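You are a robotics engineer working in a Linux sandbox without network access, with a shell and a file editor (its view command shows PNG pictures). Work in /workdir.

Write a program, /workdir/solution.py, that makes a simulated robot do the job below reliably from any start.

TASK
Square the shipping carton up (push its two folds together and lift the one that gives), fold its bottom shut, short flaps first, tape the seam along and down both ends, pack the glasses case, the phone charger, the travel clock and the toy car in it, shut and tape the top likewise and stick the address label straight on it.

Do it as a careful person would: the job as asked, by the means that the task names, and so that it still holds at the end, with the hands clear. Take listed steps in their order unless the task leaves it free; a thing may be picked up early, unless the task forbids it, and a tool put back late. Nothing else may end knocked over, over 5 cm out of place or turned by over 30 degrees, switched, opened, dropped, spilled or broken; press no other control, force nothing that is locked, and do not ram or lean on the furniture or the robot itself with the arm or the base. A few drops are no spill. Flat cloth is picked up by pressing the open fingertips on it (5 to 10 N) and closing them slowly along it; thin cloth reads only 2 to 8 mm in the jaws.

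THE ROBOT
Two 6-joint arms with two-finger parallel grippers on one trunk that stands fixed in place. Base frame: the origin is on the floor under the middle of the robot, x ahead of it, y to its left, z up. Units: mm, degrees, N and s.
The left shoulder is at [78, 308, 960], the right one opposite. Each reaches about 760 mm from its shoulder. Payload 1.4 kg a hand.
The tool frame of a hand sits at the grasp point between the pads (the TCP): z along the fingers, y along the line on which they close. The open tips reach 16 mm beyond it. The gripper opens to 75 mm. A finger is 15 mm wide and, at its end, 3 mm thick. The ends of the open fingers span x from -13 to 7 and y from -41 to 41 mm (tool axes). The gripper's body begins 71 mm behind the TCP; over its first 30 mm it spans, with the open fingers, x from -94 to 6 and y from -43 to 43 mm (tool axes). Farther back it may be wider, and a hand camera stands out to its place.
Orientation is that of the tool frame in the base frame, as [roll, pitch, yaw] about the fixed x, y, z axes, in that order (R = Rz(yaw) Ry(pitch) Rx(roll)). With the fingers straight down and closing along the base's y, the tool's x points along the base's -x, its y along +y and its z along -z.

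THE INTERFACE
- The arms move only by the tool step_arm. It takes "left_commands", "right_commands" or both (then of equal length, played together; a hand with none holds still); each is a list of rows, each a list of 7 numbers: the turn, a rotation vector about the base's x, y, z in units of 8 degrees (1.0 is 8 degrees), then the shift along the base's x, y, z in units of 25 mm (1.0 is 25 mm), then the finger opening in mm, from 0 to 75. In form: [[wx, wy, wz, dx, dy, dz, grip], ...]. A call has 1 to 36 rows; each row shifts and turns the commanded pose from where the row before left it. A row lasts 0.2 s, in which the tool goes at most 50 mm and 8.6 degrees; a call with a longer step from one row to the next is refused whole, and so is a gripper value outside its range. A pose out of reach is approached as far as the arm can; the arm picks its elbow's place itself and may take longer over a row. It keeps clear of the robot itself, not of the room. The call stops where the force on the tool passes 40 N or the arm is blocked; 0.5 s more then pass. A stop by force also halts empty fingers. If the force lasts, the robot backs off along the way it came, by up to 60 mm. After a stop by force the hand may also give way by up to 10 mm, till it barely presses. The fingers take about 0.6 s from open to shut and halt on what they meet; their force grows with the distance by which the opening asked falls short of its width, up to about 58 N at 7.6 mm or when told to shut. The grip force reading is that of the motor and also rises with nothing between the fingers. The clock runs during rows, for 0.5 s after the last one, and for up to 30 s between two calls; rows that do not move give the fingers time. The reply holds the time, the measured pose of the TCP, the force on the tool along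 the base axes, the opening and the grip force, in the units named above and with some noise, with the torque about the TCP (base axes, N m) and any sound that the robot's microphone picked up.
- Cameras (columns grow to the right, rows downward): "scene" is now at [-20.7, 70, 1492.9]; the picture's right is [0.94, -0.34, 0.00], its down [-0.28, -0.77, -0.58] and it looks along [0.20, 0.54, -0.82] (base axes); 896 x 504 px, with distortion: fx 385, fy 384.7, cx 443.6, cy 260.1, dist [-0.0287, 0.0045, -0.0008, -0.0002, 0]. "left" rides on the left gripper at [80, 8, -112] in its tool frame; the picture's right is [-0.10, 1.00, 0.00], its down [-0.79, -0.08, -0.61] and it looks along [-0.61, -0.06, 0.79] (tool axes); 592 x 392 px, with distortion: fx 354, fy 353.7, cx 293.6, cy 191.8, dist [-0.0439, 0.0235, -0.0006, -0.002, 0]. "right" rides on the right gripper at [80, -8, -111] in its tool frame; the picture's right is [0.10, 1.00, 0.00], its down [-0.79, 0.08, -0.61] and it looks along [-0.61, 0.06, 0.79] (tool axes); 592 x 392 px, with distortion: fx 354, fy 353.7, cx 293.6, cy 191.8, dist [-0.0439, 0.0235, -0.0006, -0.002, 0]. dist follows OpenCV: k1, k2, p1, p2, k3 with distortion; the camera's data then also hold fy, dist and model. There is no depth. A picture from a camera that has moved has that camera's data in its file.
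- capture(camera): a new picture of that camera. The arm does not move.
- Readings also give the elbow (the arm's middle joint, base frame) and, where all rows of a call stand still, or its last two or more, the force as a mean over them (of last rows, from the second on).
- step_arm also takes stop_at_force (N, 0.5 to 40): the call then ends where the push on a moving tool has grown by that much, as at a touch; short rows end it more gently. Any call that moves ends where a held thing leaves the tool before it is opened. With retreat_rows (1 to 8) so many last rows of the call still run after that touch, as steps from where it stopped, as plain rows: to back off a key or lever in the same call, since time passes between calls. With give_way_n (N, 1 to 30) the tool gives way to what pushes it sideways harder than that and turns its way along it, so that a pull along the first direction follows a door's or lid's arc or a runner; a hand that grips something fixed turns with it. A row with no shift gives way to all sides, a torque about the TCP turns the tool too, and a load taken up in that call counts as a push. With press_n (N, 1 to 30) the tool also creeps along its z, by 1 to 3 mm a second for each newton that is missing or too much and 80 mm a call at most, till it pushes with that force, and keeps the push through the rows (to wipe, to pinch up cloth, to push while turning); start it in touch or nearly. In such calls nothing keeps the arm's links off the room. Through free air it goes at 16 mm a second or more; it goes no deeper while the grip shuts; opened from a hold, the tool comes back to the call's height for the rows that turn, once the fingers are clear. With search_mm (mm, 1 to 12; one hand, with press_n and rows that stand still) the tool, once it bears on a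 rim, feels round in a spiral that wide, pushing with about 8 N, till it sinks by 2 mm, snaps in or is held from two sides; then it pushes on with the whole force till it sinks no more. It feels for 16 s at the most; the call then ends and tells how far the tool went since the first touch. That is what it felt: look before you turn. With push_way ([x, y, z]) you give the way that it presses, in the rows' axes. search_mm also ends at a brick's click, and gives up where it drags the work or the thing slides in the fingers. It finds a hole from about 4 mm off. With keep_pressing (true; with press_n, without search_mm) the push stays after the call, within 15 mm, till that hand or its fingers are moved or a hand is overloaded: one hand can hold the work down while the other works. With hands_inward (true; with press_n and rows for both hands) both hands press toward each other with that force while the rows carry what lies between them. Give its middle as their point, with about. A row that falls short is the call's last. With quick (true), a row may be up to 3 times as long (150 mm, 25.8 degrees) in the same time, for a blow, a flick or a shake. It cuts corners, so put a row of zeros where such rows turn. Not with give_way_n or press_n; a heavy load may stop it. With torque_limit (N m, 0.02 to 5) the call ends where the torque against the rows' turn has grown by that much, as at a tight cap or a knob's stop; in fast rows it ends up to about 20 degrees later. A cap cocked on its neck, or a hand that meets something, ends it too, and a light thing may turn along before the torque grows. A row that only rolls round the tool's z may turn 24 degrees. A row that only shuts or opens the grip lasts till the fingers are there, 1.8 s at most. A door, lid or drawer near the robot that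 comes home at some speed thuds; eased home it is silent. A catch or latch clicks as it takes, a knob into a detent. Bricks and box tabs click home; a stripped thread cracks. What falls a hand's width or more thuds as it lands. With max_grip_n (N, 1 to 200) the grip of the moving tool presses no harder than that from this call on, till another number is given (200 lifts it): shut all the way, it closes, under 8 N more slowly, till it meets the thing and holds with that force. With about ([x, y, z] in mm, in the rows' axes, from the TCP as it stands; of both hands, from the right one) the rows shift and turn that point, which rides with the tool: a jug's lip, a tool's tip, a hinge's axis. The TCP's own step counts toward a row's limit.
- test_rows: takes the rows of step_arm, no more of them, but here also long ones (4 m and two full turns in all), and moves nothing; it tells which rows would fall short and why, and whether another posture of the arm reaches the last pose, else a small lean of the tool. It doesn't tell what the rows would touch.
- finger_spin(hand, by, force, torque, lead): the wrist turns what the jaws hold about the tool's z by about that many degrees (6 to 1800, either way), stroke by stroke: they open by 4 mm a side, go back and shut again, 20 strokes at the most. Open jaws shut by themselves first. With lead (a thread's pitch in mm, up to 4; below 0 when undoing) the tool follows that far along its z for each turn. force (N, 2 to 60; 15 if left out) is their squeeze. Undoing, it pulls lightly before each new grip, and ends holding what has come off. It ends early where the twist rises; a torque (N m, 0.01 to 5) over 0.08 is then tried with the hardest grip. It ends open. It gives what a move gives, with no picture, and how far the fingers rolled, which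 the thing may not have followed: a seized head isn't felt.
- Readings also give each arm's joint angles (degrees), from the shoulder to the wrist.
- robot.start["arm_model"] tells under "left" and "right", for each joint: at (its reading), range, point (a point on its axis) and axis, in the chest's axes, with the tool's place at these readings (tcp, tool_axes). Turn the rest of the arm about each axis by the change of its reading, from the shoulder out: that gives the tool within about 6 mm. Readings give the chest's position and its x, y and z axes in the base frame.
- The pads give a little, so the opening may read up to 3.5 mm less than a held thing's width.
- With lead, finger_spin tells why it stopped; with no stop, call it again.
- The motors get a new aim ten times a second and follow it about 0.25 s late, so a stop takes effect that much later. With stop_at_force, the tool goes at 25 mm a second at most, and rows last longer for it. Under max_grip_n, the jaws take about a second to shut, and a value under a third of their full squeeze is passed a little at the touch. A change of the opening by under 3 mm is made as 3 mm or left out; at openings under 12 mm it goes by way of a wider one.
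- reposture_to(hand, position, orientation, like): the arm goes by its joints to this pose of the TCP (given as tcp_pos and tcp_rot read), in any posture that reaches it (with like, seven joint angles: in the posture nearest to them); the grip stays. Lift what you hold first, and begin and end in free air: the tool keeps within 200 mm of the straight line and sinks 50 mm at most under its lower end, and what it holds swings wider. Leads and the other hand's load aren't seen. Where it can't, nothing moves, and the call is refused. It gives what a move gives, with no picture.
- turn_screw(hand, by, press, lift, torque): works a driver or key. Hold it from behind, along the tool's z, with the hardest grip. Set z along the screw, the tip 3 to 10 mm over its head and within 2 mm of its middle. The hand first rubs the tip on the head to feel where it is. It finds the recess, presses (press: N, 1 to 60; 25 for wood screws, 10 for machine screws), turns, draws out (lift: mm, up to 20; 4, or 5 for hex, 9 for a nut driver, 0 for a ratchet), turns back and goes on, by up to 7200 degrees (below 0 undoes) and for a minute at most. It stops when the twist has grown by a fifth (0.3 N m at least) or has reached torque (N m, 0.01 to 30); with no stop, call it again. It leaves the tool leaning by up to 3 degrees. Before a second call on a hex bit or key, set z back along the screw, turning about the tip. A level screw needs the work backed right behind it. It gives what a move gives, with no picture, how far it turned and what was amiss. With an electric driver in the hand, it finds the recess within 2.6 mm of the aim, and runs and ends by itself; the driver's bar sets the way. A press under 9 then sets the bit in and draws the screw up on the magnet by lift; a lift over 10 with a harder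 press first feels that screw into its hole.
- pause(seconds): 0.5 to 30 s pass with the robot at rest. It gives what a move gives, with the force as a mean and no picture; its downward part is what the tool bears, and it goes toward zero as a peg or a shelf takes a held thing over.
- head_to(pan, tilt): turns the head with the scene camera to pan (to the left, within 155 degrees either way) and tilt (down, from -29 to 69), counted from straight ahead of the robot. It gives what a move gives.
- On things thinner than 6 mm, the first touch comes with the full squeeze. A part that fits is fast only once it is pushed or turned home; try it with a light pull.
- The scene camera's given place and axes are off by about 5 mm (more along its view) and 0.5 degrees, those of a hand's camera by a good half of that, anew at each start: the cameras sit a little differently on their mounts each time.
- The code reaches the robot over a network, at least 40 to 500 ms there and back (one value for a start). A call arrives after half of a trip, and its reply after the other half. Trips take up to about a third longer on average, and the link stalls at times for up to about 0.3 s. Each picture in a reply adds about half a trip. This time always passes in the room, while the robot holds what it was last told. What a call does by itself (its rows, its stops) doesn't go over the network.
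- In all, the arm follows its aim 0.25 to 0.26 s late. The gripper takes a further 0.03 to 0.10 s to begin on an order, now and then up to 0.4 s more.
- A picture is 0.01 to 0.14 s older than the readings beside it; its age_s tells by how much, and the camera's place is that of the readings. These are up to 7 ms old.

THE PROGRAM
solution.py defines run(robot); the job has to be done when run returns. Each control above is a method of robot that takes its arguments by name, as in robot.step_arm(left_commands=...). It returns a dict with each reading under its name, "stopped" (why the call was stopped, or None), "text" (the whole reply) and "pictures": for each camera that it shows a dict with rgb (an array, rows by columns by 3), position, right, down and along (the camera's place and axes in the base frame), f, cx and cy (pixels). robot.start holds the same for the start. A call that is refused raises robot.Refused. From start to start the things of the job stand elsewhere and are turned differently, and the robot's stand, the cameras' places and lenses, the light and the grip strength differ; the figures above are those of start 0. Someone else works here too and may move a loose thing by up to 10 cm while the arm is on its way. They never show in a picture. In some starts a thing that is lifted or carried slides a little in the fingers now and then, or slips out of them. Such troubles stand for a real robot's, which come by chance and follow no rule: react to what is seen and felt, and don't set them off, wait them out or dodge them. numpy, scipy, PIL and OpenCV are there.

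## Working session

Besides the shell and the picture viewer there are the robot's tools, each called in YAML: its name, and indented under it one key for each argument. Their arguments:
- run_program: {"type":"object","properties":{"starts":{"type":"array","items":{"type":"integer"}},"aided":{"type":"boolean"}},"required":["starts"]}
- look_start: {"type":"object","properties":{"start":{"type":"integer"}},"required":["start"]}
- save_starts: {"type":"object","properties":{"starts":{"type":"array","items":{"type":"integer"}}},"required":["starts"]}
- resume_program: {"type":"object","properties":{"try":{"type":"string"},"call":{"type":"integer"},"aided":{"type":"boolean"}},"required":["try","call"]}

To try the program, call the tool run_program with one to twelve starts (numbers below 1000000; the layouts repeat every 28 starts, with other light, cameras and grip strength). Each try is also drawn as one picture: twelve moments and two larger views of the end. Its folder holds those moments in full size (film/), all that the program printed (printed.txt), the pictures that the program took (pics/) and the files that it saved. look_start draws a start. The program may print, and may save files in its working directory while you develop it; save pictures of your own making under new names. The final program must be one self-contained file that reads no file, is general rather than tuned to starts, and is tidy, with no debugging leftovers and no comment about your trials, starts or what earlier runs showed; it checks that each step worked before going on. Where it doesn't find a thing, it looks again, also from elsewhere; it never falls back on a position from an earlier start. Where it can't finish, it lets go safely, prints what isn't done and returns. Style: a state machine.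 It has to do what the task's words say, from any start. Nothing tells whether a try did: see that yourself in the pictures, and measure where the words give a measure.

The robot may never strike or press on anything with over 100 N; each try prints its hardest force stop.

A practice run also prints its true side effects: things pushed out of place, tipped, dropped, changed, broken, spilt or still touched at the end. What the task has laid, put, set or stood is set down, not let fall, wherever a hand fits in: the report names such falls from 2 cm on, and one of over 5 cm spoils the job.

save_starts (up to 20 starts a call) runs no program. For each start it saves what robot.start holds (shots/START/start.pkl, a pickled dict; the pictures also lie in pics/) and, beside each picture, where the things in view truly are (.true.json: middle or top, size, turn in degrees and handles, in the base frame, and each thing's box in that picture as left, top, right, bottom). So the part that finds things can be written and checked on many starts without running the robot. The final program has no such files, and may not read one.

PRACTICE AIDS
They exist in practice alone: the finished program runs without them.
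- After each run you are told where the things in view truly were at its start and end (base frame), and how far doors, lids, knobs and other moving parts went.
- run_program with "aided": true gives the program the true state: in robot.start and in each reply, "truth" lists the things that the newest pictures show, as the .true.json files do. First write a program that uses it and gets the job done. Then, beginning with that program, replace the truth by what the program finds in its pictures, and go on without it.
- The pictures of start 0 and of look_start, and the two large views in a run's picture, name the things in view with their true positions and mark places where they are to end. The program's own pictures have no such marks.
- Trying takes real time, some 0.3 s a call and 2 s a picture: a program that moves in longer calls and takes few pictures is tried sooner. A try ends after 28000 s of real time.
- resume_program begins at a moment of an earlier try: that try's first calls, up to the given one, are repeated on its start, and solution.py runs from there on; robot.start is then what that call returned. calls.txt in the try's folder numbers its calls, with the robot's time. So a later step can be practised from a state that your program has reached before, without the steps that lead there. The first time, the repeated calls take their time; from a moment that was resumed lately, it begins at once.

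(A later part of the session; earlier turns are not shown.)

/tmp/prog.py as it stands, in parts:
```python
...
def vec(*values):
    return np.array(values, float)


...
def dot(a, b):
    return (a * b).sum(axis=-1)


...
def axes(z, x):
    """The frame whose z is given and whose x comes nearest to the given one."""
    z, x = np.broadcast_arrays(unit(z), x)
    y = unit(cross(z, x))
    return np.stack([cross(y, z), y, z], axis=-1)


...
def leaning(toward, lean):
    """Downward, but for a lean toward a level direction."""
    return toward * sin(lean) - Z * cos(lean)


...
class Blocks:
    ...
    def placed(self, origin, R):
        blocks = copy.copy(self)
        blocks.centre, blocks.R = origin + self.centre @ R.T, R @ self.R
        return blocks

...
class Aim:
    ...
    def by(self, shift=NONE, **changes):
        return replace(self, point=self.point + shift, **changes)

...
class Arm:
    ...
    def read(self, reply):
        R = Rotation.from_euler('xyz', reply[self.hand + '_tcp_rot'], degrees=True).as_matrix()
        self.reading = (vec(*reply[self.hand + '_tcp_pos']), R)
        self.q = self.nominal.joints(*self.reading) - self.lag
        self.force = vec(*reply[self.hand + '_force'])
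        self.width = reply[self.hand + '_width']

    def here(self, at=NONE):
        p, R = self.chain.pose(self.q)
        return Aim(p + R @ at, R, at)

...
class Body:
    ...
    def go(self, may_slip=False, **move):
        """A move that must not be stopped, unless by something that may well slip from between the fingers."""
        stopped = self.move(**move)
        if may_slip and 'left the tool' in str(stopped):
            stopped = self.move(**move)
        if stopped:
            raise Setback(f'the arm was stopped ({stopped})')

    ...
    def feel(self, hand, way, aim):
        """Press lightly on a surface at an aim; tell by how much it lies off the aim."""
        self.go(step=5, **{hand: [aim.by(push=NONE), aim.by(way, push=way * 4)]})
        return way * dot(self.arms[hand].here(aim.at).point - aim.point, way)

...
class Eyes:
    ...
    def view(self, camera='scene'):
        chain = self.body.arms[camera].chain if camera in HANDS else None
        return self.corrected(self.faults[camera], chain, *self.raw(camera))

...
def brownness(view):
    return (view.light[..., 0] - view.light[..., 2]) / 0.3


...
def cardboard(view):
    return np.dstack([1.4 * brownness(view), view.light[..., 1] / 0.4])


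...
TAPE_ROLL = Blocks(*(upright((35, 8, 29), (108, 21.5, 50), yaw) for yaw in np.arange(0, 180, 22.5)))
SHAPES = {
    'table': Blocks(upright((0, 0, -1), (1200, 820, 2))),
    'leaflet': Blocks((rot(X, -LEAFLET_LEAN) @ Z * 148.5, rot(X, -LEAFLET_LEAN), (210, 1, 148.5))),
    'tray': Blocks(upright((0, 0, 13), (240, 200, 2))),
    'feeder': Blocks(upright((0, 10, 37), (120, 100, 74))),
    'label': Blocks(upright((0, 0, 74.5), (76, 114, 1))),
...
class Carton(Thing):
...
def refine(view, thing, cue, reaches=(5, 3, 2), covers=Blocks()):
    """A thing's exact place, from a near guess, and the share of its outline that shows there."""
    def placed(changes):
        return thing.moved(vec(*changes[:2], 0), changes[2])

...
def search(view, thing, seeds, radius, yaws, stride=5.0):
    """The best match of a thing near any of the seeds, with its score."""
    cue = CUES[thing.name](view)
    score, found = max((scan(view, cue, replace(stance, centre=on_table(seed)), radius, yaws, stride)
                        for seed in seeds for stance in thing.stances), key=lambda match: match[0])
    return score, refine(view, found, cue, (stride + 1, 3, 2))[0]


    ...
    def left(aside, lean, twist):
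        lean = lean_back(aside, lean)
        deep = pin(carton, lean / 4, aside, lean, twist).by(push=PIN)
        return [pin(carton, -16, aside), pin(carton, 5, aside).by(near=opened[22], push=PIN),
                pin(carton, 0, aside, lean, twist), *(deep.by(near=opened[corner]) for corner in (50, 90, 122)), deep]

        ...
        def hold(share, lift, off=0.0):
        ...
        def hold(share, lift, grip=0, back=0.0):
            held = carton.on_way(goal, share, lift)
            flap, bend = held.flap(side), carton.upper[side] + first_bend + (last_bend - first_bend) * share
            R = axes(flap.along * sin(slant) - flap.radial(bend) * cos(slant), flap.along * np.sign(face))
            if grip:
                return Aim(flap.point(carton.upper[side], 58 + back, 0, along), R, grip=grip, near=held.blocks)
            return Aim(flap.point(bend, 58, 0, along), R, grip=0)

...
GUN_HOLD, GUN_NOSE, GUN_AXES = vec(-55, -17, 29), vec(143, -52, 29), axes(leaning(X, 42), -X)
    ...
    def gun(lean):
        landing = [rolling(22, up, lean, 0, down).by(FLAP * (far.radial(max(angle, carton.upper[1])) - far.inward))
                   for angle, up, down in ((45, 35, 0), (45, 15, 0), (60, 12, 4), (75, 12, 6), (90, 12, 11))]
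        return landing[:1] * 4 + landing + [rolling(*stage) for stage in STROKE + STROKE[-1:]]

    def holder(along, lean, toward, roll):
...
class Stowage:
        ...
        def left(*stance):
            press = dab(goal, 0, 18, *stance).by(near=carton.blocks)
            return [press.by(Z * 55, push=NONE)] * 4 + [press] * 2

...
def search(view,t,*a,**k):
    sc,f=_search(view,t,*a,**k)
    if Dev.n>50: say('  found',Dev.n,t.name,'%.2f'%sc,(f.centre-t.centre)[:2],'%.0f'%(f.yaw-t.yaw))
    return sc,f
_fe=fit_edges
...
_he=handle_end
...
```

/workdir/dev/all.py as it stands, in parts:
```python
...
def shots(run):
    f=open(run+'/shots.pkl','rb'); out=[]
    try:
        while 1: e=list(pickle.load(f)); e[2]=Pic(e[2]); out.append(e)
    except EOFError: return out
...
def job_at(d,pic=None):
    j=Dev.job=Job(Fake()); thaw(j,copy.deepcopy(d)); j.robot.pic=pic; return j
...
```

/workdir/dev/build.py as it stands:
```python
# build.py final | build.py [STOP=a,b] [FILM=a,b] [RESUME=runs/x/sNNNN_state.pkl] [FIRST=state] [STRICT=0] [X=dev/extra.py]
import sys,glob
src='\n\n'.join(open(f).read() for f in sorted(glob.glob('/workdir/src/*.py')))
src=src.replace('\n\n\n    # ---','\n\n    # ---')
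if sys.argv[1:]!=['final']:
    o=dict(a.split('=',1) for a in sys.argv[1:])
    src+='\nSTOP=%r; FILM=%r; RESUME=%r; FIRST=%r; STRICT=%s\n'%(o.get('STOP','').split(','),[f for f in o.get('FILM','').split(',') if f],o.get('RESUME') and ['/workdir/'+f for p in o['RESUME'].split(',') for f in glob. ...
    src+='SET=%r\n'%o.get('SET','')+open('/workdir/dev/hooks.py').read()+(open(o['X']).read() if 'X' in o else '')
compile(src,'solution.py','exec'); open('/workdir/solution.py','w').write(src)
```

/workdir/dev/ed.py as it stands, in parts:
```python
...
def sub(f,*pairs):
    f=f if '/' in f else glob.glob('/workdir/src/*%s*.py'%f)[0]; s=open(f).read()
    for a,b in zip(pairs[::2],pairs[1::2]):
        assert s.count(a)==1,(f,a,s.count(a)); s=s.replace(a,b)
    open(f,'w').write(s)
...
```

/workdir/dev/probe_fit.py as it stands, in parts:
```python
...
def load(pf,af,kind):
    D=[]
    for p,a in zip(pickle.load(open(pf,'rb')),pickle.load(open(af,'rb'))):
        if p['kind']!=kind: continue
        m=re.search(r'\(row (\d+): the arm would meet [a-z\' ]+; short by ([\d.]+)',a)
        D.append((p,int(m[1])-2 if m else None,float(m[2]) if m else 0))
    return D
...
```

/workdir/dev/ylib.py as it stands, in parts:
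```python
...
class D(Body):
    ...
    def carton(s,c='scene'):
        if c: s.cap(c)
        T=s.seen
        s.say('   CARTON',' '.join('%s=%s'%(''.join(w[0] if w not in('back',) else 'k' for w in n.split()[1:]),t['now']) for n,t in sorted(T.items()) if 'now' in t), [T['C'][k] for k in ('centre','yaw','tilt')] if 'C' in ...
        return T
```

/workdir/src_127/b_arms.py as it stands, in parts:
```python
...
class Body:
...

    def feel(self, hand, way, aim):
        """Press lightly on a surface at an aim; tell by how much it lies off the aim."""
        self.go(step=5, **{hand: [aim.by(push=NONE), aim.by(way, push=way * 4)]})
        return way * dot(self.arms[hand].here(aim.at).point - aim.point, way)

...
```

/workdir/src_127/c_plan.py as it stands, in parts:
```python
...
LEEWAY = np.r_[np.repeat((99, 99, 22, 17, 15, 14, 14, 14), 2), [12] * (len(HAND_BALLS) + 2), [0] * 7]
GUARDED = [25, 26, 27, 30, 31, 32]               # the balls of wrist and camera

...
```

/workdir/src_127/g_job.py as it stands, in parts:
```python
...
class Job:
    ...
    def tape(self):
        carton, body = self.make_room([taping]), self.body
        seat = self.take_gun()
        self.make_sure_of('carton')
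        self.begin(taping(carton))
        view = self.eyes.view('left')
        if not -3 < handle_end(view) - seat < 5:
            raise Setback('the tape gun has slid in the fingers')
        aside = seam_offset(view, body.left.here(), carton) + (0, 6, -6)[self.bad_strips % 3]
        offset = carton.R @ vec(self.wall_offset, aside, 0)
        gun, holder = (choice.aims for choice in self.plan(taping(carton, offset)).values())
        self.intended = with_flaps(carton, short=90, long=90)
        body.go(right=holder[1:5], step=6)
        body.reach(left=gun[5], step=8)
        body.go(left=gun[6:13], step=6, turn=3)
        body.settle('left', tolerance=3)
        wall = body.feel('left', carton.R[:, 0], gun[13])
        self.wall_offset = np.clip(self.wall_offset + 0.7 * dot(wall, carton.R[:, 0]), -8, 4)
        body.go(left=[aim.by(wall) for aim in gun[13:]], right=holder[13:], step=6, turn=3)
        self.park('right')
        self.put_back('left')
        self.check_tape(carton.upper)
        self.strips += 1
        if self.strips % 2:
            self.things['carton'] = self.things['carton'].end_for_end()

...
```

```bash
cd /workdir && cat > dev/al.py <<'E'
exec(open('/workdir/dev/all.py').read())
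import re
out=[]
for run in sorted(glob.glob('/workdir/runs/%s_*'%sys.argv[1])):
    L=open(run+'/log.txt').read().split('\n'); S=[e for e in shots(run) if e[1]=='left' and e[6]=='tape' and 'take_gun' not in e[5] and 'check_tape' not in e[5]]
    for i,l in enumerate(L):
        m=re.match(r'(\d+) feel l (\S+),(\S+),(\S+) p(\d+) .*C=\S+?/(\S+?)/\S+ R\[ *(\S+) +(\S+) +(\S+)\] b(\d+)',l)
        if not m: continue
        e=[e for e in S if e[0]<int(m[1])][-1]; j=job_at(e[3],e[2]); c=j.things['carton']; view=j.eyes.view('left'); hold=j.body.left.here()
        R=hold.R@GUN_AXES.T; origin=hold.tcp-R@GUN_HOLD
        shift,_=_fe(lambda shift:[(view,TAPE_ROLL.placed(origin+R@shift,R))],[brownness(view)],vec(3,3,10),(22,12,6,3),spacing=2)
        seen,share=refine(view,c,cardboard(view),(14,8,5,3),SHAPES['gun'].placed(origin,R))
        k=max(x for x in range(i) if re.match(r'\d+ tape l',L[x])); p=re.search(r'tape l (\S+),(\S+),(\S+) .*R\[ *(\S+) +(\S+) +(\S+)\]',L[k])
        w=dot(vec(int(m[2]),int(m[3]),0),c.R[:,0])+getattr(j,'wall_offset',0)*(sys.argv[1]>='127')+3*(sys.argv[1]<'127')
        out.append([int(run.split('start')[1]),j.strips,w,*((seen.centre-c.centre)@c.R),*shift,_he(view),seen.corner-c.corner,share,int(m[4]),int(m[9]),int(p[5]),int(m[8]),*c.centre[:2],c.yaw])
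np.save('/tmp/al%s.npy'%sys.argv[1],np.array(out,float))
E
(python3 dev/al.py 127 & python3 dev/al.py 118; wait) 2>&1 | tail -5; python3 - <<'E'
import numpy as np
np.set_printoptions(precision=2,suppress=True,linewidth=200)
A=np.vstack([np.load('/tmp/al%s.npy'%r) for r in ('118','127')])
N='start strips w cx cy cz sx sy sz handle corner share sink up lat0 lat1 x y yaw'.split()
print({n:np.corrcoef(A[:,2],A[:,k])[0,1].round(2) for k,n in enumerate(N) if A[:,k].std()>0})
for k in (2,3,6,7,9,14,15): print(N[k],np.percentile(A[:,k],(0,5,25,50,75,95,100)))
for cols in ([3],[3,6,7],[3,6,7,9],[3,6,7,9,16,17,18]):
    M=np.c_[A[:,cols],np.ones(len(A))]; b=np.linalg.lstsq(M,A[:,2],rcond=None)[0]; print([N[c] for c in cols],b,(A[:,2]-M@b).std().round(2),A[:,2].std().round(2))
print(A[A[:,2]<-7][:,[0,1,2,3,6,7,9,12,13,16,17,18]])
E
```

```text
{'start': np.float64(0.04), 'strips': np.float64(-0.02), 'w': np.float64(1.0), 'cx': np.float64(0.53), 'cy': np.float64(-0.33), 'sx': np.float64(-0.6), 'sy': np.float64(0.04), 'sz': np.float64(0.39), 'handle': np.float64(-0.38), 'share': np.float64(-0.08), 'sink': np.float64(0.3), 'up': np.float64(0.51), 'lat0': np.float64(-0.12), 'lat1': np.float64(-0.43), 'x': np.float64(0.41), 'y': np.float64(0.29), 'yaw': np.float64(0.06)}
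w [-10.44  -7.72  -2.77  -1.13   1.05   3.65   6.4 ]
cx [-8.19 -0.71  2.28  4.44  6.1   8.52 11.29]
sx [-0.31  1.43  5.37  7.24  9.03 13.56 15.81]
sy [-0.65  0.36  1.88  2.46  3.3   3.95  6.04]
handle [4.49 4.95 5.86 6.63 7.41 8.65 9.55]
lat0 [-9.   -6.   -2.    2.5   5.   10.15 15.  ]
lat1 [-5.   -2.    2.    4.5   7.   13.15 19.  ]
['cx'] [ 0.59 -3.69] 2.82 3.34
['cx', 'sx', 'sy'] [ 0.37 -0.6   0.64 -0.02] 2.27 3.34
['cx', 'sx', 'sy', 'handle'] [ 0.37 -0.53  0.72 -0.61  3.44] 2.17 3.34
['cx', 'sx', 'sy', 'handle', 'x', 'y', 'yaw'] [ 0.33 -0.46  0.64 -0.67  0.01  0.01 -0.09 -4.15] 2.05 3.34
[[129.     0.    -8.73  -1.84  14.13   4.05   7.41  -3.   -36.   430.35  44.43 -43.22]
 [129.     0.    -9.49  -0.63  15.81   3.35   6.84  -4.   -36.   429.95  43.06 -43.95]
 [129.     0.    -7.72   0.2   15.03   2.41   7.3  -12.   -41.   465.79  -3.45 -52.12]
 [129.     1.    -7.66  -1.15  10.79   3.31   6.76   3.   -24.   516.96  -7.95 -34.74]
 [129.     2.    -7.72  -1.39  14.35   2.45   7.25   1.   -26.   445.35 -31.3  -46.39]
 [146.     0.    -7.99   1.97   3.98  -0.65   9.55  -6.   -32.   462.21 -60.14 -47.54]
 [147.     0.   -10.44   7.78  14.08   2.43   8.47 -13.   -41.   503.65 111.51 -30.21]
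 [147.     0.    -7.14   9.22  10.24   4.15   7.65   0.   -25.   504.83 111.45 -29.24]]
```

```bash
cd /workdir && cat > /tmp/a3.py <<'E'
exec(open('/workdir/dev/all.py').read())
np.set_printoptions(precision=2)
A=np.vstack([np.load('/tmp/al%s.npy'%r) for r in ('118','127')])
R=axes(-Y,leaning(X,48)); print(R)
s=A[:,6:9]@R.T; u=A[:,3]-s[:,0]; w=A[:,2]
print(np.polyfit(u,w,1),np.polyfit(s[:,2],A[:,13]-A[:,12],1),np.corrcoef(s[:,2],A[:,13]-A[:,12])[0,1],np.percentile(s[:,2],(0,5,50,95,100)))
for g,k in ((0,0),(0,.7),(.6,0),(.6,.4),(.6,.7),(.75,0),(.75,.4)):
    res=[];o=0
    for i in range(len(A)):
        if i==0 or A[i,0]!=A[i-1,0]: o=0
        r=w[i]+1.3-g*(u[i]-u.mean())-o; res.append(r); o+=k*r
    res=np.array(res); print(g,k,res.std().round(2),np.sort(res)[[0,1,2,3,-2,-1]],u.mean())
E
python3 /tmp/a3.py
```

```text
[[ 0.74  0.67 -0.  ]
 [ 0.   -0.   -1.  ]
 [-0.67  0.74 -0.  ]]
[0.49 0.19] [  0.73 -21.37] 0.4576460173621848 [-8.26 -6.39 -3.07  0.21  1.47]
0 0 3.34 [-9.14 -8.19 -7.43 -6.69  6.33  7.7 ] -2.946710967361886
0 0.7 2.87 [-9.14 -7.43 -6.69 -6.42  6.16  7.7 ] -2.946710967361886
0.6 0 2.53 [-8.32 -8.13 -6.91 -6.68  5.77  7.29] -2.946710967361886
0.6 0.4 2.53 [-8.32 -8.13 -6.68 -6.12  5.77  7.29] -2.946710967361886
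0.6 0.7 2.67 [-8.32 -8.13 -7.25 -6.68  6.97  7.29] -2.946710967361886
0.75 0 2.74 [-8.49 -8.11 -7.91 -7.58  5.29  9.33] -2.946710967361886
0.75 0.4 2.77 [-8.49 -8.11 -7.91 -7.58  5.42  9.33] -2.946710967361886
```

```bash
cd /workdir && python3 - <<'E'
exec(open('dev/ed.py').read())
sub('b_arms',"def feel(self, hand, way, aim):","def feel(self, hand, way, aim, force=4):","aim.by(way, push=way * 4)]})","aim.by(way, push=way * force)]})")
sub('c_plan',"GUARDED = [25, 26, 27, 30, 31, 32]               # the balls of wrist and camera","GUARDED = [25, 26, 27, 30, 31, 32, 36]           # the balls of wrist, camera and elbow")
sub('g_job',"(0, 6, -6)[self.bad_strips % 3]","(-2, -5, 4, 8)[self.bad_strips % 4]",
"body.go(right=holder[1:5], step=6)","body.go(left=gun[1:5], right=holder[1:5], step=6)",
"""        wall = body.feel('left', carton.R[:, 0], gun[13])
        self.wall_offset = np.clip(self.wall_offset + 0.7 * dot(wall, carton.R[:, 0]), -8, 4)
""","""        along = carton.R[:, 0]
        wall = along * -6
        for force in (2, 4):
            wall += body.feel('left', along, gun[13].by(wall), force)
        self.wall_offset = np.clip(self.wall_offset + 0.6 * dot(wall, along), -8, 4)
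""")
E
```

```text
(no output)
```

View /workdir/start0/pics/000_scene.png

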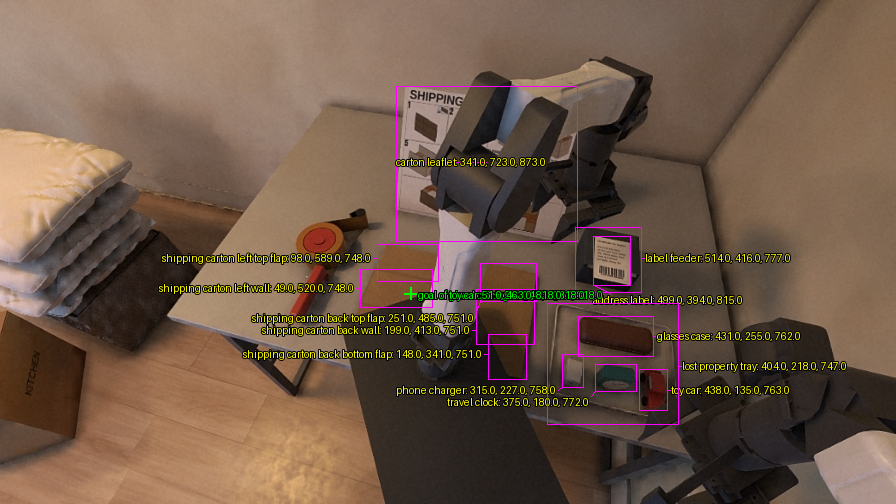

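```bash
cd /workdir && python3 dev/build.py final && python3 -c "import solution" && wc -l solution.py && awk 'length>120' solution.py; head -40 solution.py; grep -n -i "truth\|trial\|layout\|debug\|open(\|pickle\|imwrite\|start [0-9]\|earlier run\|TODO" solution.py; grep -n "print(" solution.py; python3 - <<'E'
import ast,re
src=open('/workdir/solution.py').read(); t=ast.parse(src)
names=[n.name for n in ast.walk(t) if isinstance(n,(ast.FunctionDef,ast.ClassDef))]
names+=[x.id for n in t.body if isinstance(n,ast.Assign) for g in n.targets for x in ast.walk(g) if isinstance(x,ast.Name)]
names+=[(a.asname or a.name) for n in t.body if isinstance(n,(ast.Import,ast.ImportFrom)) for a in n.names]
print('unused',[n for n in set(names) if len(re.findall(r'\b%s\b'%re.escape(n),src))<2])
import builtins,symtable
top=symtable.symtable(src,'s','exec'); G={s.get_name() for s in top.get_symbols() if s.is_assigned() or s.is_imported() or s.is_namespace()}
def walk(tb):
    for s in tb.get_symbols():
        if s.is_global() and s.get_name() not in G and not hasattr(builtins,s.get_name()): print('undefined',tb.get_name(),s.get_name())
    for c in tb.get_children(): walk(c)
walk(top)
for f in ast.walk(t):
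    if isinstance(f,ast.FunctionDef):
        st={n.id for n in ast.walk(f) if isinstance(n,ast.Name) and isinstance(n.ctx,ast.Store)}|{a.arg for a in f.args.args}; ld={n.id for n in ast.walk(f) if isinstance(n,ast.Name) and isinstance(n.ctx,ast.Load)}
        u=st-ld-{'_','self'}
        if u: print('unused local',f.name,u)
E
```

```text
2487 solution.py
"""Erect, tape, pack, close and label a shipping carton with two soft arms.

The file has five parts: geometry, the arms, sight, the things of the job, and the
state machine that does the job. Units are mm, degrees and N, in the base frame.
"""
import copy
import itertools
import math
import re
from contextlib import suppress
from dataclasses import dataclass, field, replace
from functools import cached_property, partial

import cv2
import numpy as np
from scipy.spatial.transform import Rotation

HANDS = ('left', 'right')
SIDE = {'left': 1.0, 'right': -1.0}
OTHER = {'left': 'right', 'right': 'left'}
X, Y, Z = np.eye(3)
NONE = np.zeros(3)
TABLE_TOP = 740.0


class Setback(Exception):
    """A step did not work out; it may be tried again."""


# ---------------------------------------------------------------- geometry

def vec(*values):
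    return np.array(values, float)


def norm(v):
    return np.linalg.norm(v, axis=-1)


def unit(v):
1857:            print(f'{state.__name__}: {setback}')
2449:            print(f'The {thing.name} has slipped into the carton.')
2482:        print('Not done:', ', '.join(self.not_done()))
unused ['__add__']
```

```bash
cd /workdir && sed -n '/def look_round/,/def tape(self)/p' src/g_job.py; sed -n '/body.reach(right=\[pick.by/,$p' src/g_job.py
```

```text
    def look_round(self):
        """Find all things; turn the head to either side for those that do not show clearly."""
        pan, found = self.robot.start['head pan, tilt'][0], {}
        self.park()
        for aside, tilt in ((0, 52), (-25, 45), (25, 45), (0, 64)):
            self.robot.head_to(pan=pan + aside, tilt=tilt)
            for name, match in survey(self.eyes.view()).items():
                if name not in found or found[name][0] < min(match[0], CONVINCING[name]):
                    found[name] = match
            if all(score >= CONVINCING[name] for name, (score, _) in found.items()):
                break
        self.robot.head_to(pan=pan, tilt=52)
        if found['carton'][0] < CONVINCING['carton']:
            raise Setback('the flat carton is not to be seen')
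        self.things = {name: thing for name, (_, thing) in found.items()}

    def find_label(self, carton):
        """The label on the carton's top."""
        view = self.eyes.view()
        score, label = scan(view, whiteness(view), label_on(carton, 0, 0), 80, carton.yaw + np.arange(45, 136, 2), 3)
        return label if score > 0.6 else None

    def calibrate(self):
        carton, shots = self.things['carton'], [('scene', self.eyes.raw('scene'))]
        for hand in HANDS:
            postures, chosen = self.viewpoints(hand, carton.centre, (250, 370), 45), []
            for _ in range(10):
                unlike = [norm((postures - q) * (1, 1, 1, 1, 1.5, 0.6)) for q in chosen or [postures.mean(axis=0)]]
                chosen.append(postures[np.min(unlike, axis=0).argmax()])
            for q in sorted(chosen, key=lambda q: q[5]):
                self.body.travel(self.obstacles(), **{hand: self.body.arms[hand].posture(q)})
                shots.append((hand, self.eyes.raw(hand)))
            self.park(hand)
        self.make_sure_of('carton')
        self.things['carton'] = self.eyes.calibrate(shots, carton)
        view = self.eyes.view()
        for name in self.things.keys() - {'carton'}:
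            thing = self.things[name]
            self.things[name] = search(view, thing, [thing.centre], 30, thing.yaw + vec(-2, 0, 2), 3)[1]
        self.gun_home = self.things['gun']

    def square_up(self):
        ways_at = partial(squaring, table=self.things['table'], obstacles=self.obstacles('carton'))
        carton, body = self.make_room([ways_at, lambda spot: tipping(spot.opened(75))]), self.body
        (aside, lean, twist), stance = (choice.numbers for choice in self.plan(ways_at(carton)).values())
        (u, v, _), lean = carton.R.T, lean_back(aside, lean)

        def hold_down(first_depth, depth, *attitude):
            body.reach(left=pin(carton, first_depth, aside, *attitude).by(level), step=8, tolerance=0.9)
            over = pin(carton, depth, aside, *attitude).by(level)
            on = over.by(v * 3 - Z * 3)
            body.go(left=[over, on, on.by(push=v - Z * 2), on.by(push=PIN + v * 2)], step=4)

        def swing(corners, force):
            sliding_in = [aim.by(push=Z * -2) for aim in (beside, at_fold) if corners[0] == 0]
            body.go(step=7, right=sliding_in + [on_fold(carton, corner, force, *stance) for corner in corners])
            if sliding_in and body.right.lack() < -14:
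                raise Setback('the finger has slipped off the fold')

        before, at_fold = pin(carton, -14, aside), on_fold(carton, 0, 0, *stance)
        beside = at_fold.by(u * 16)
        self.approach(left=before.by(Z * 25), right=beside.by(Z * 25))
        self.make_sure_of('carton')
        level = body.feel('left', -Z, before.by(-Z * BOARD)) + Z * 3.3
        body.go(left=before.by(level + Z * 10), right=beside.by(Z * 6), step=8)
        body.settle('right', tolerance=2)
        if carton.corner < 5:
            hold_down(-14, 5)
            swing((0, 5, 15, 22), 4)
            swing((12, 5, 0), 1)
            body.go(right=beside)
            body.go(left=body.left.aim.by(Z * 5 - v * 5, push=NONE))
        hold_down(0, lean / 4 + 2, lean, twist)
        self.intended = carton.opened(78)
        swing((0, 5, 15, 35), 4)
        swing(range(45, 151, 15), 2.5)
        body.go(step=6, right=[on_fold(carton, corner, 0, *stance).by(u * (150 - corner) * 0.4)
                               for corner in range(150, 70, -15)])
        body.go(step=8, left=[body.left.aim.by(Z * 8, push=NONE), pin(carton, -10, aside, lean, twist).by(Z * 30)])
        if self.find_carton().corner < 45:
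            raise Setback('the carton has fallen flat again')

    def tip_over(self):
        carton = self.make_room([tipping, lambda spot: (folding_short if spot.lying else tipping)(spot.tipped())])
        if self.perform(tipping(carton), replace(carton, corner=90).tipped()).lying == carton.lying:
            raise Setback('the carton has not turned over')

    def fold_short_flaps(self):
        carton = self.things['carton']
        if abs(carton.corner - 90) > 3:
            self.shift_carton(self.best_spot(replace(carton, corner=90), [truing, folding_short, folding_short]))
        carton = self.make_room([folding_short, lambda spot: folding_long(with_flaps(spot, short=89)), taping])
        if abs(carton.corner - 90) > 3 + self.in_a_row / 2:
            raise Setback('the carton is out of square')
        carton = self.perform(folding_short(carton), with_flaps(replace(carton, corner=90), short=89), self.body.insist)
        if min(carton.upper[::2]) < 50:
            raise Setback('a short flap still stands up')

    def fold_long_flaps(self):
        carton = self.make_room([folding_long, taping])
        carton = self.perform(folding_long(carton), with_flaps(carton, short=90, long=46), self.body.insist)
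        if min(carton.upper[1::2]) < 33:
            raise Setback('a long flap still stands up')

    def handy_place(self):
        """The place nearest to the gun's own from which the left hand can fetch it."""
        def margins(gun):
            return vec(obstacles.gaps(gun.bulk.balls()).min(), inside_edges(self.things['table'], gun.centre))

        home, carton, obstacles = self.gun_home, self.things['carton'], self.obstacles('gun')
        wanted = np.minimum(margins(home), (SCANT, 40))
        changes = np.random.default_rng(0).normal(0, (1, 1, 0.5), (300, 3)) * np.linspace(0, 80, 300)[:, None]
        for spot in sorted((home.at(home.place + change) for change in changes), key=home.way_to):
            if (margins(spot) >= wanted).all() and self.room(fetching(spot, carton), 'gun') >= ENOUGH:
                return spot
        raise Setback('the tape gun is out of reach')

    def slide(self, name, goals, force=200):
        """Slide the gun or a good to the first of some goals that a hand can take it to, and look at it there."""
        beside = self.things.keys() & {'carton', 'tray', *GOODS} - {name}
        ways_to = partial(sliding, self.things[name], near=sum((self.things[other].bulk for other in beside), Blocks()))
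        goal = next((goal for goal in goals if self.room(ways_to(goal), name, *beside) >= self.least_room), goals[0])
        (hand, choice), = self.plan(ways_to(goal), name, *beside).items()
        self.approach(**{hand: choice.aims[0]})
        self.make_sure_of(name, hand if name in GOODS else 'scene')
        self.body.go(step=6, turn=3, max_grip_n=force, **{hand: choice.aims[1:]})
        self.things[name] = goal
        return self.look_closely(name, hand if name in GOODS else 'left')

    def slide_gun(self, goal):
        """Slide the gun to a goal, or part of the way."""
        gun, obstacles = self.things['gun'], self.obstacles('gun')
        stops = [gun.moved((goal.centre - gun.centre) * shift, wrap(goal.yaw - gun.yaw) * turn)
                 for shift, turn in itertools.product((1, 0.7, 0.4), (0.5, 0))]
        self.slide('gun', [goal, *(stop for stop in stops if obstacles.gaps(stop.bulk.balls()).min() > SCANT)])

    def look_at_gun(self):
        """See where the gun lies. If someone has given it another place, it belongs there from now on."""
        believed = self.things['gun']
        self.look_closely('gun', 'left')
        if self.things['gun'].toppled:
            raise Setback('the tape gun stands on edge')
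        if 'gun' not in self.fallen and norm(self.things['gun'].centre - believed.centre) > 40:
            self.gun_home = self.things['gun']

    def find_fallen_gun(self):
        """Look all over the table: the gun may have rolled far."""
        for camera in ('scene', 'left'):
            score, gun = find_gun(self.overview(camera, self.things['gun']), [redness, brownness])
            if score > CONVINCING['gun'] and inside_edges(self.things['table'], gun.centre) > -20:
                self.things['gun'] = gun

    def lay_gun_flat(self):
        """Tip the gun, which stands on edge, onto its side; where it would land badly, slide it homeward first."""
        for _ in range(5):
            gun = self.things['gun']
            if not gun.toppled:
                return
            landing = gun.point(0, -80, 0)
            if self.obstacles('gun').gaps(vec(*landing, 55)) < 0 or inside_edges(self.things['table'], landing) < 70:
                self.slide_gun(gun.moved(self.gun_home.point(35, 15, 0) - landing))
                continue
            above, *path = self.plan(laying_flat(gun, self.things['carton']), 'gun')['left'].aims
            self.approach(left=above)
            self.body.go(left=path, step=6)
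            self.things['gun'] = Thing('gun', landing, gun.yaw)
            self.find_fallen_gun()
        raise Setback('the tape gun stands on edge')

    def take_gun(self):
        """Pick the tape gun up; tell how its handle sits in the jaws."""
        self.look_at_gun()
        body, carton, rest = self.body, self.things['carton'], self.handy_place()
        for _ in range(4):
            if self.room(fetching(self.things['gun'], carton), 'gun') >= self.least_room:
                break
            self.slide_gun(rest)
        above, grasp = self.plan(fetching(self.things['gun'], carton), 'gun')['left'].aims
        way_back = self.plan(fetching(rest, carton), 'gun')['left'].aims
        self.approach(left=above)
        self.make_sure_of('gun')
        body.reach(left=grasp, step=12)
        body.set_grip(left=0)
        if not 15 < body.left.width < 30:
            raise Setback('the hand has missed the tape gun')
        seat = handle_end(self.eyes.view('left'))
        if not 2 < seat < 11:
            raise Setback('the tape gun sits badly in the hand')
        del self.things['gun']
        body.left.take_up(replace(GUN, thing=rest, way_back=way_back))
        body.go(left=above.by(grip=0), step=8)
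        return seat

    def tape(self):
        body.reach(right=[pick.by(pick.R[:, 2] * -30), pick], step=12)
        body.set_grip(GENTLE, right=0)
        check_hold()
        good = self.things.pop(name)
        body.right.take_up(Load(0.7, place.at, pick.holding(good.bulk), good, (hover, pick)))
        body.go(right=[pick.by(Z * 30, grip=0), hover.by(grip=0)], step=10)
        check_hold()
        self.approach(right=above.by(grip=0))
        self.make_sure_of('carton')
        body.go(right=within.by(grip=0), step=10)
        for shift, lack in ((0, 11), (8, 11), (-8, 11), (0, 36 if good.toppled or self.in_a_row else 16)):
            down = place.by(carton.R[:, 0] * shift, grip=0)
            body.reach(right=down.by(Z * 42), step=10, tolerance=3)
            body.go(right=down.by(push=Z * -1.5), step=6, rest=2)
            check_hold()
            if body.right.lack() < lack:
                break
        else:
            raise Setback('the hand does not get down into the carton')
        body.right.let_go()
        self.packed.append(name)
        body.set_grip(right=body.right.width + 11)
        body.go(right=[within.by(grip=None), above.by(grip=None)], step=14)
        self.find_carton()

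    def take_label(self):
        body, label = self.body, self.things['label']
        if dot(self.things['feeder'].centre - label.centre, label.R[:, 1]) < 0:
            self.things['label'] = label = label.moved(NONE, 180)
        self.things['feeder'] = feeder_under(label)
        carton = self.make_room([partial(labelling, label=label)], 'label')
        self.park('left')
        self.look_closely('label', 'right')
        seen = self.things['label']
        self.things['label'] = label = replace(seen, yaw=label.yaw + wrap(seen.yaw - label.yaw, 180))
        self.things['feeder'] = feeder_under(label)
        choice = self.plan(labelling(carton, label), 'label')['right']
        before, hold, lifted, above, *_ = choice.aims
        self.approach(right=before)
        body.reach(right=hold, step=8)
        for back in (4, 8, 12):
            body.set_grip(right=0)
            if body.right.width < 2:
                break
            body.reach(right=[body.right.aim.by(grip=hold.grip), hold.by(label.R[:, 1] * -back)], step=4)
        else:
            raise Setback('the fingers close on the feeder')
        body.go(right=lifted, step=4)
        body.right.load = Load(balls=hold.holding(label.blocks))
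        self.label_hold = label, choice.numbers
        self.approach(right=above)
        view = self.eyes.view()
        if scan(view, whiteness(view), label, 15, [label.yaw], 3)[0] > 0.62:
            body.right.load, self.label_hold = Load(), None
            raise Setback('the label is still on the feeder')

    def stick_label(self):
        body, carton = self.body, self.things['carton']
        chosen = self.plan(labelling(carton, *self.label_hold), 'label')
        (*_, above, laid, away), (waiting, *_, press) = chosen['right'].aims, chosen['left'].aims
        self.approach(right=above)
        self.make_sure_of('carton')
        body.reach(right=above.by(Z * -25), step=6, tolerance=2)
        body.go(right=laid, step=5)
        body.right.load = Load()
        self.approach(left=waiting)
        body.go(left=[press.by(Z * 6, push=NONE), press], step=8)
        self.labelled = True
        body.go(right=[laid.by(grip=away.grip), away], step=4)
        body.go(left=waiting)

    def smooth_label(self):
        label = self.find_label(self.find_carton())
        if not label:
            self.label_hold, self.labelled = None, False
            raise Setback('the label is not on the carton')
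        carton = self.perform(smoothing(label), None)
        label = self.find_label(carton)
        if not label or abs(wrap(label.yaw - carton.yaw, 90)) > 8:
            raise Setback('the label does not lie straight on the carton')
        self.smoothed = True

    def note_fall(self, arm):
        """What has slipped from a hand lies about under it."""
        carton, (_, grasp) = self.things['carton'], arm.load.way_back
        thing = arm.load.thing.moved((arm.here().tcp - grasp.tcp) * (1, 1, 0))
        if thing.name in GOODS and (abs((thing.centre - carton.centre) @ carton.R) < (LENGTH / 2, WIDTH / 2, 1)).all():
            print(f'The {thing.name} has slipped into the carton.')
            self.packed.append(thing.name)
        else:
            self.things[thing.name] = thing
            self.fallen.add(thing.name)
        arm.let_go()

    def recover(self):
        """Get the hands free and clear, and see how things stand."""
        for hand, arm in self.body.arms.items():
            if arm.load.thing:
                self.body.move(rest=3, **{hand: arm.here()})
            if arm.load.thing and arm.width < 8:
                self.note_fall(arm)
            if not len(arm.load.balls):
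                self.body.move(**{hand: arm.here().by(grip=min(75, arm.width + 25))})
        self.body.back_off(self.obstacles())
        for hand, arm in self.body.arms.items():
            if arm.load.thing:
                self.park(OTHER[hand])
                self.put_back(hand)
        if self.things:
            self.find_carton()
        if 'gun' in self.fallen:
            self.find_fallen_gun()

    def give_up(self):
        with suppress(Setback, self.robot.Refused):
            self.recover()
        for hand, arm in self.body.arms.items():
            if len(arm.load.balls):
                self.body.set_down(hand)
        self.body.back_off(self.obstacles())
        print('Not done:', ', '.join(self.not_done()))
```

```bash
cd /workdir && rm -rf src_128 && cp -r src src_128 && cp solution.py solution_128.py && tail -5 solution.py
```

```text
def run(robot):
    job = Job(robot)
    job.run()
```

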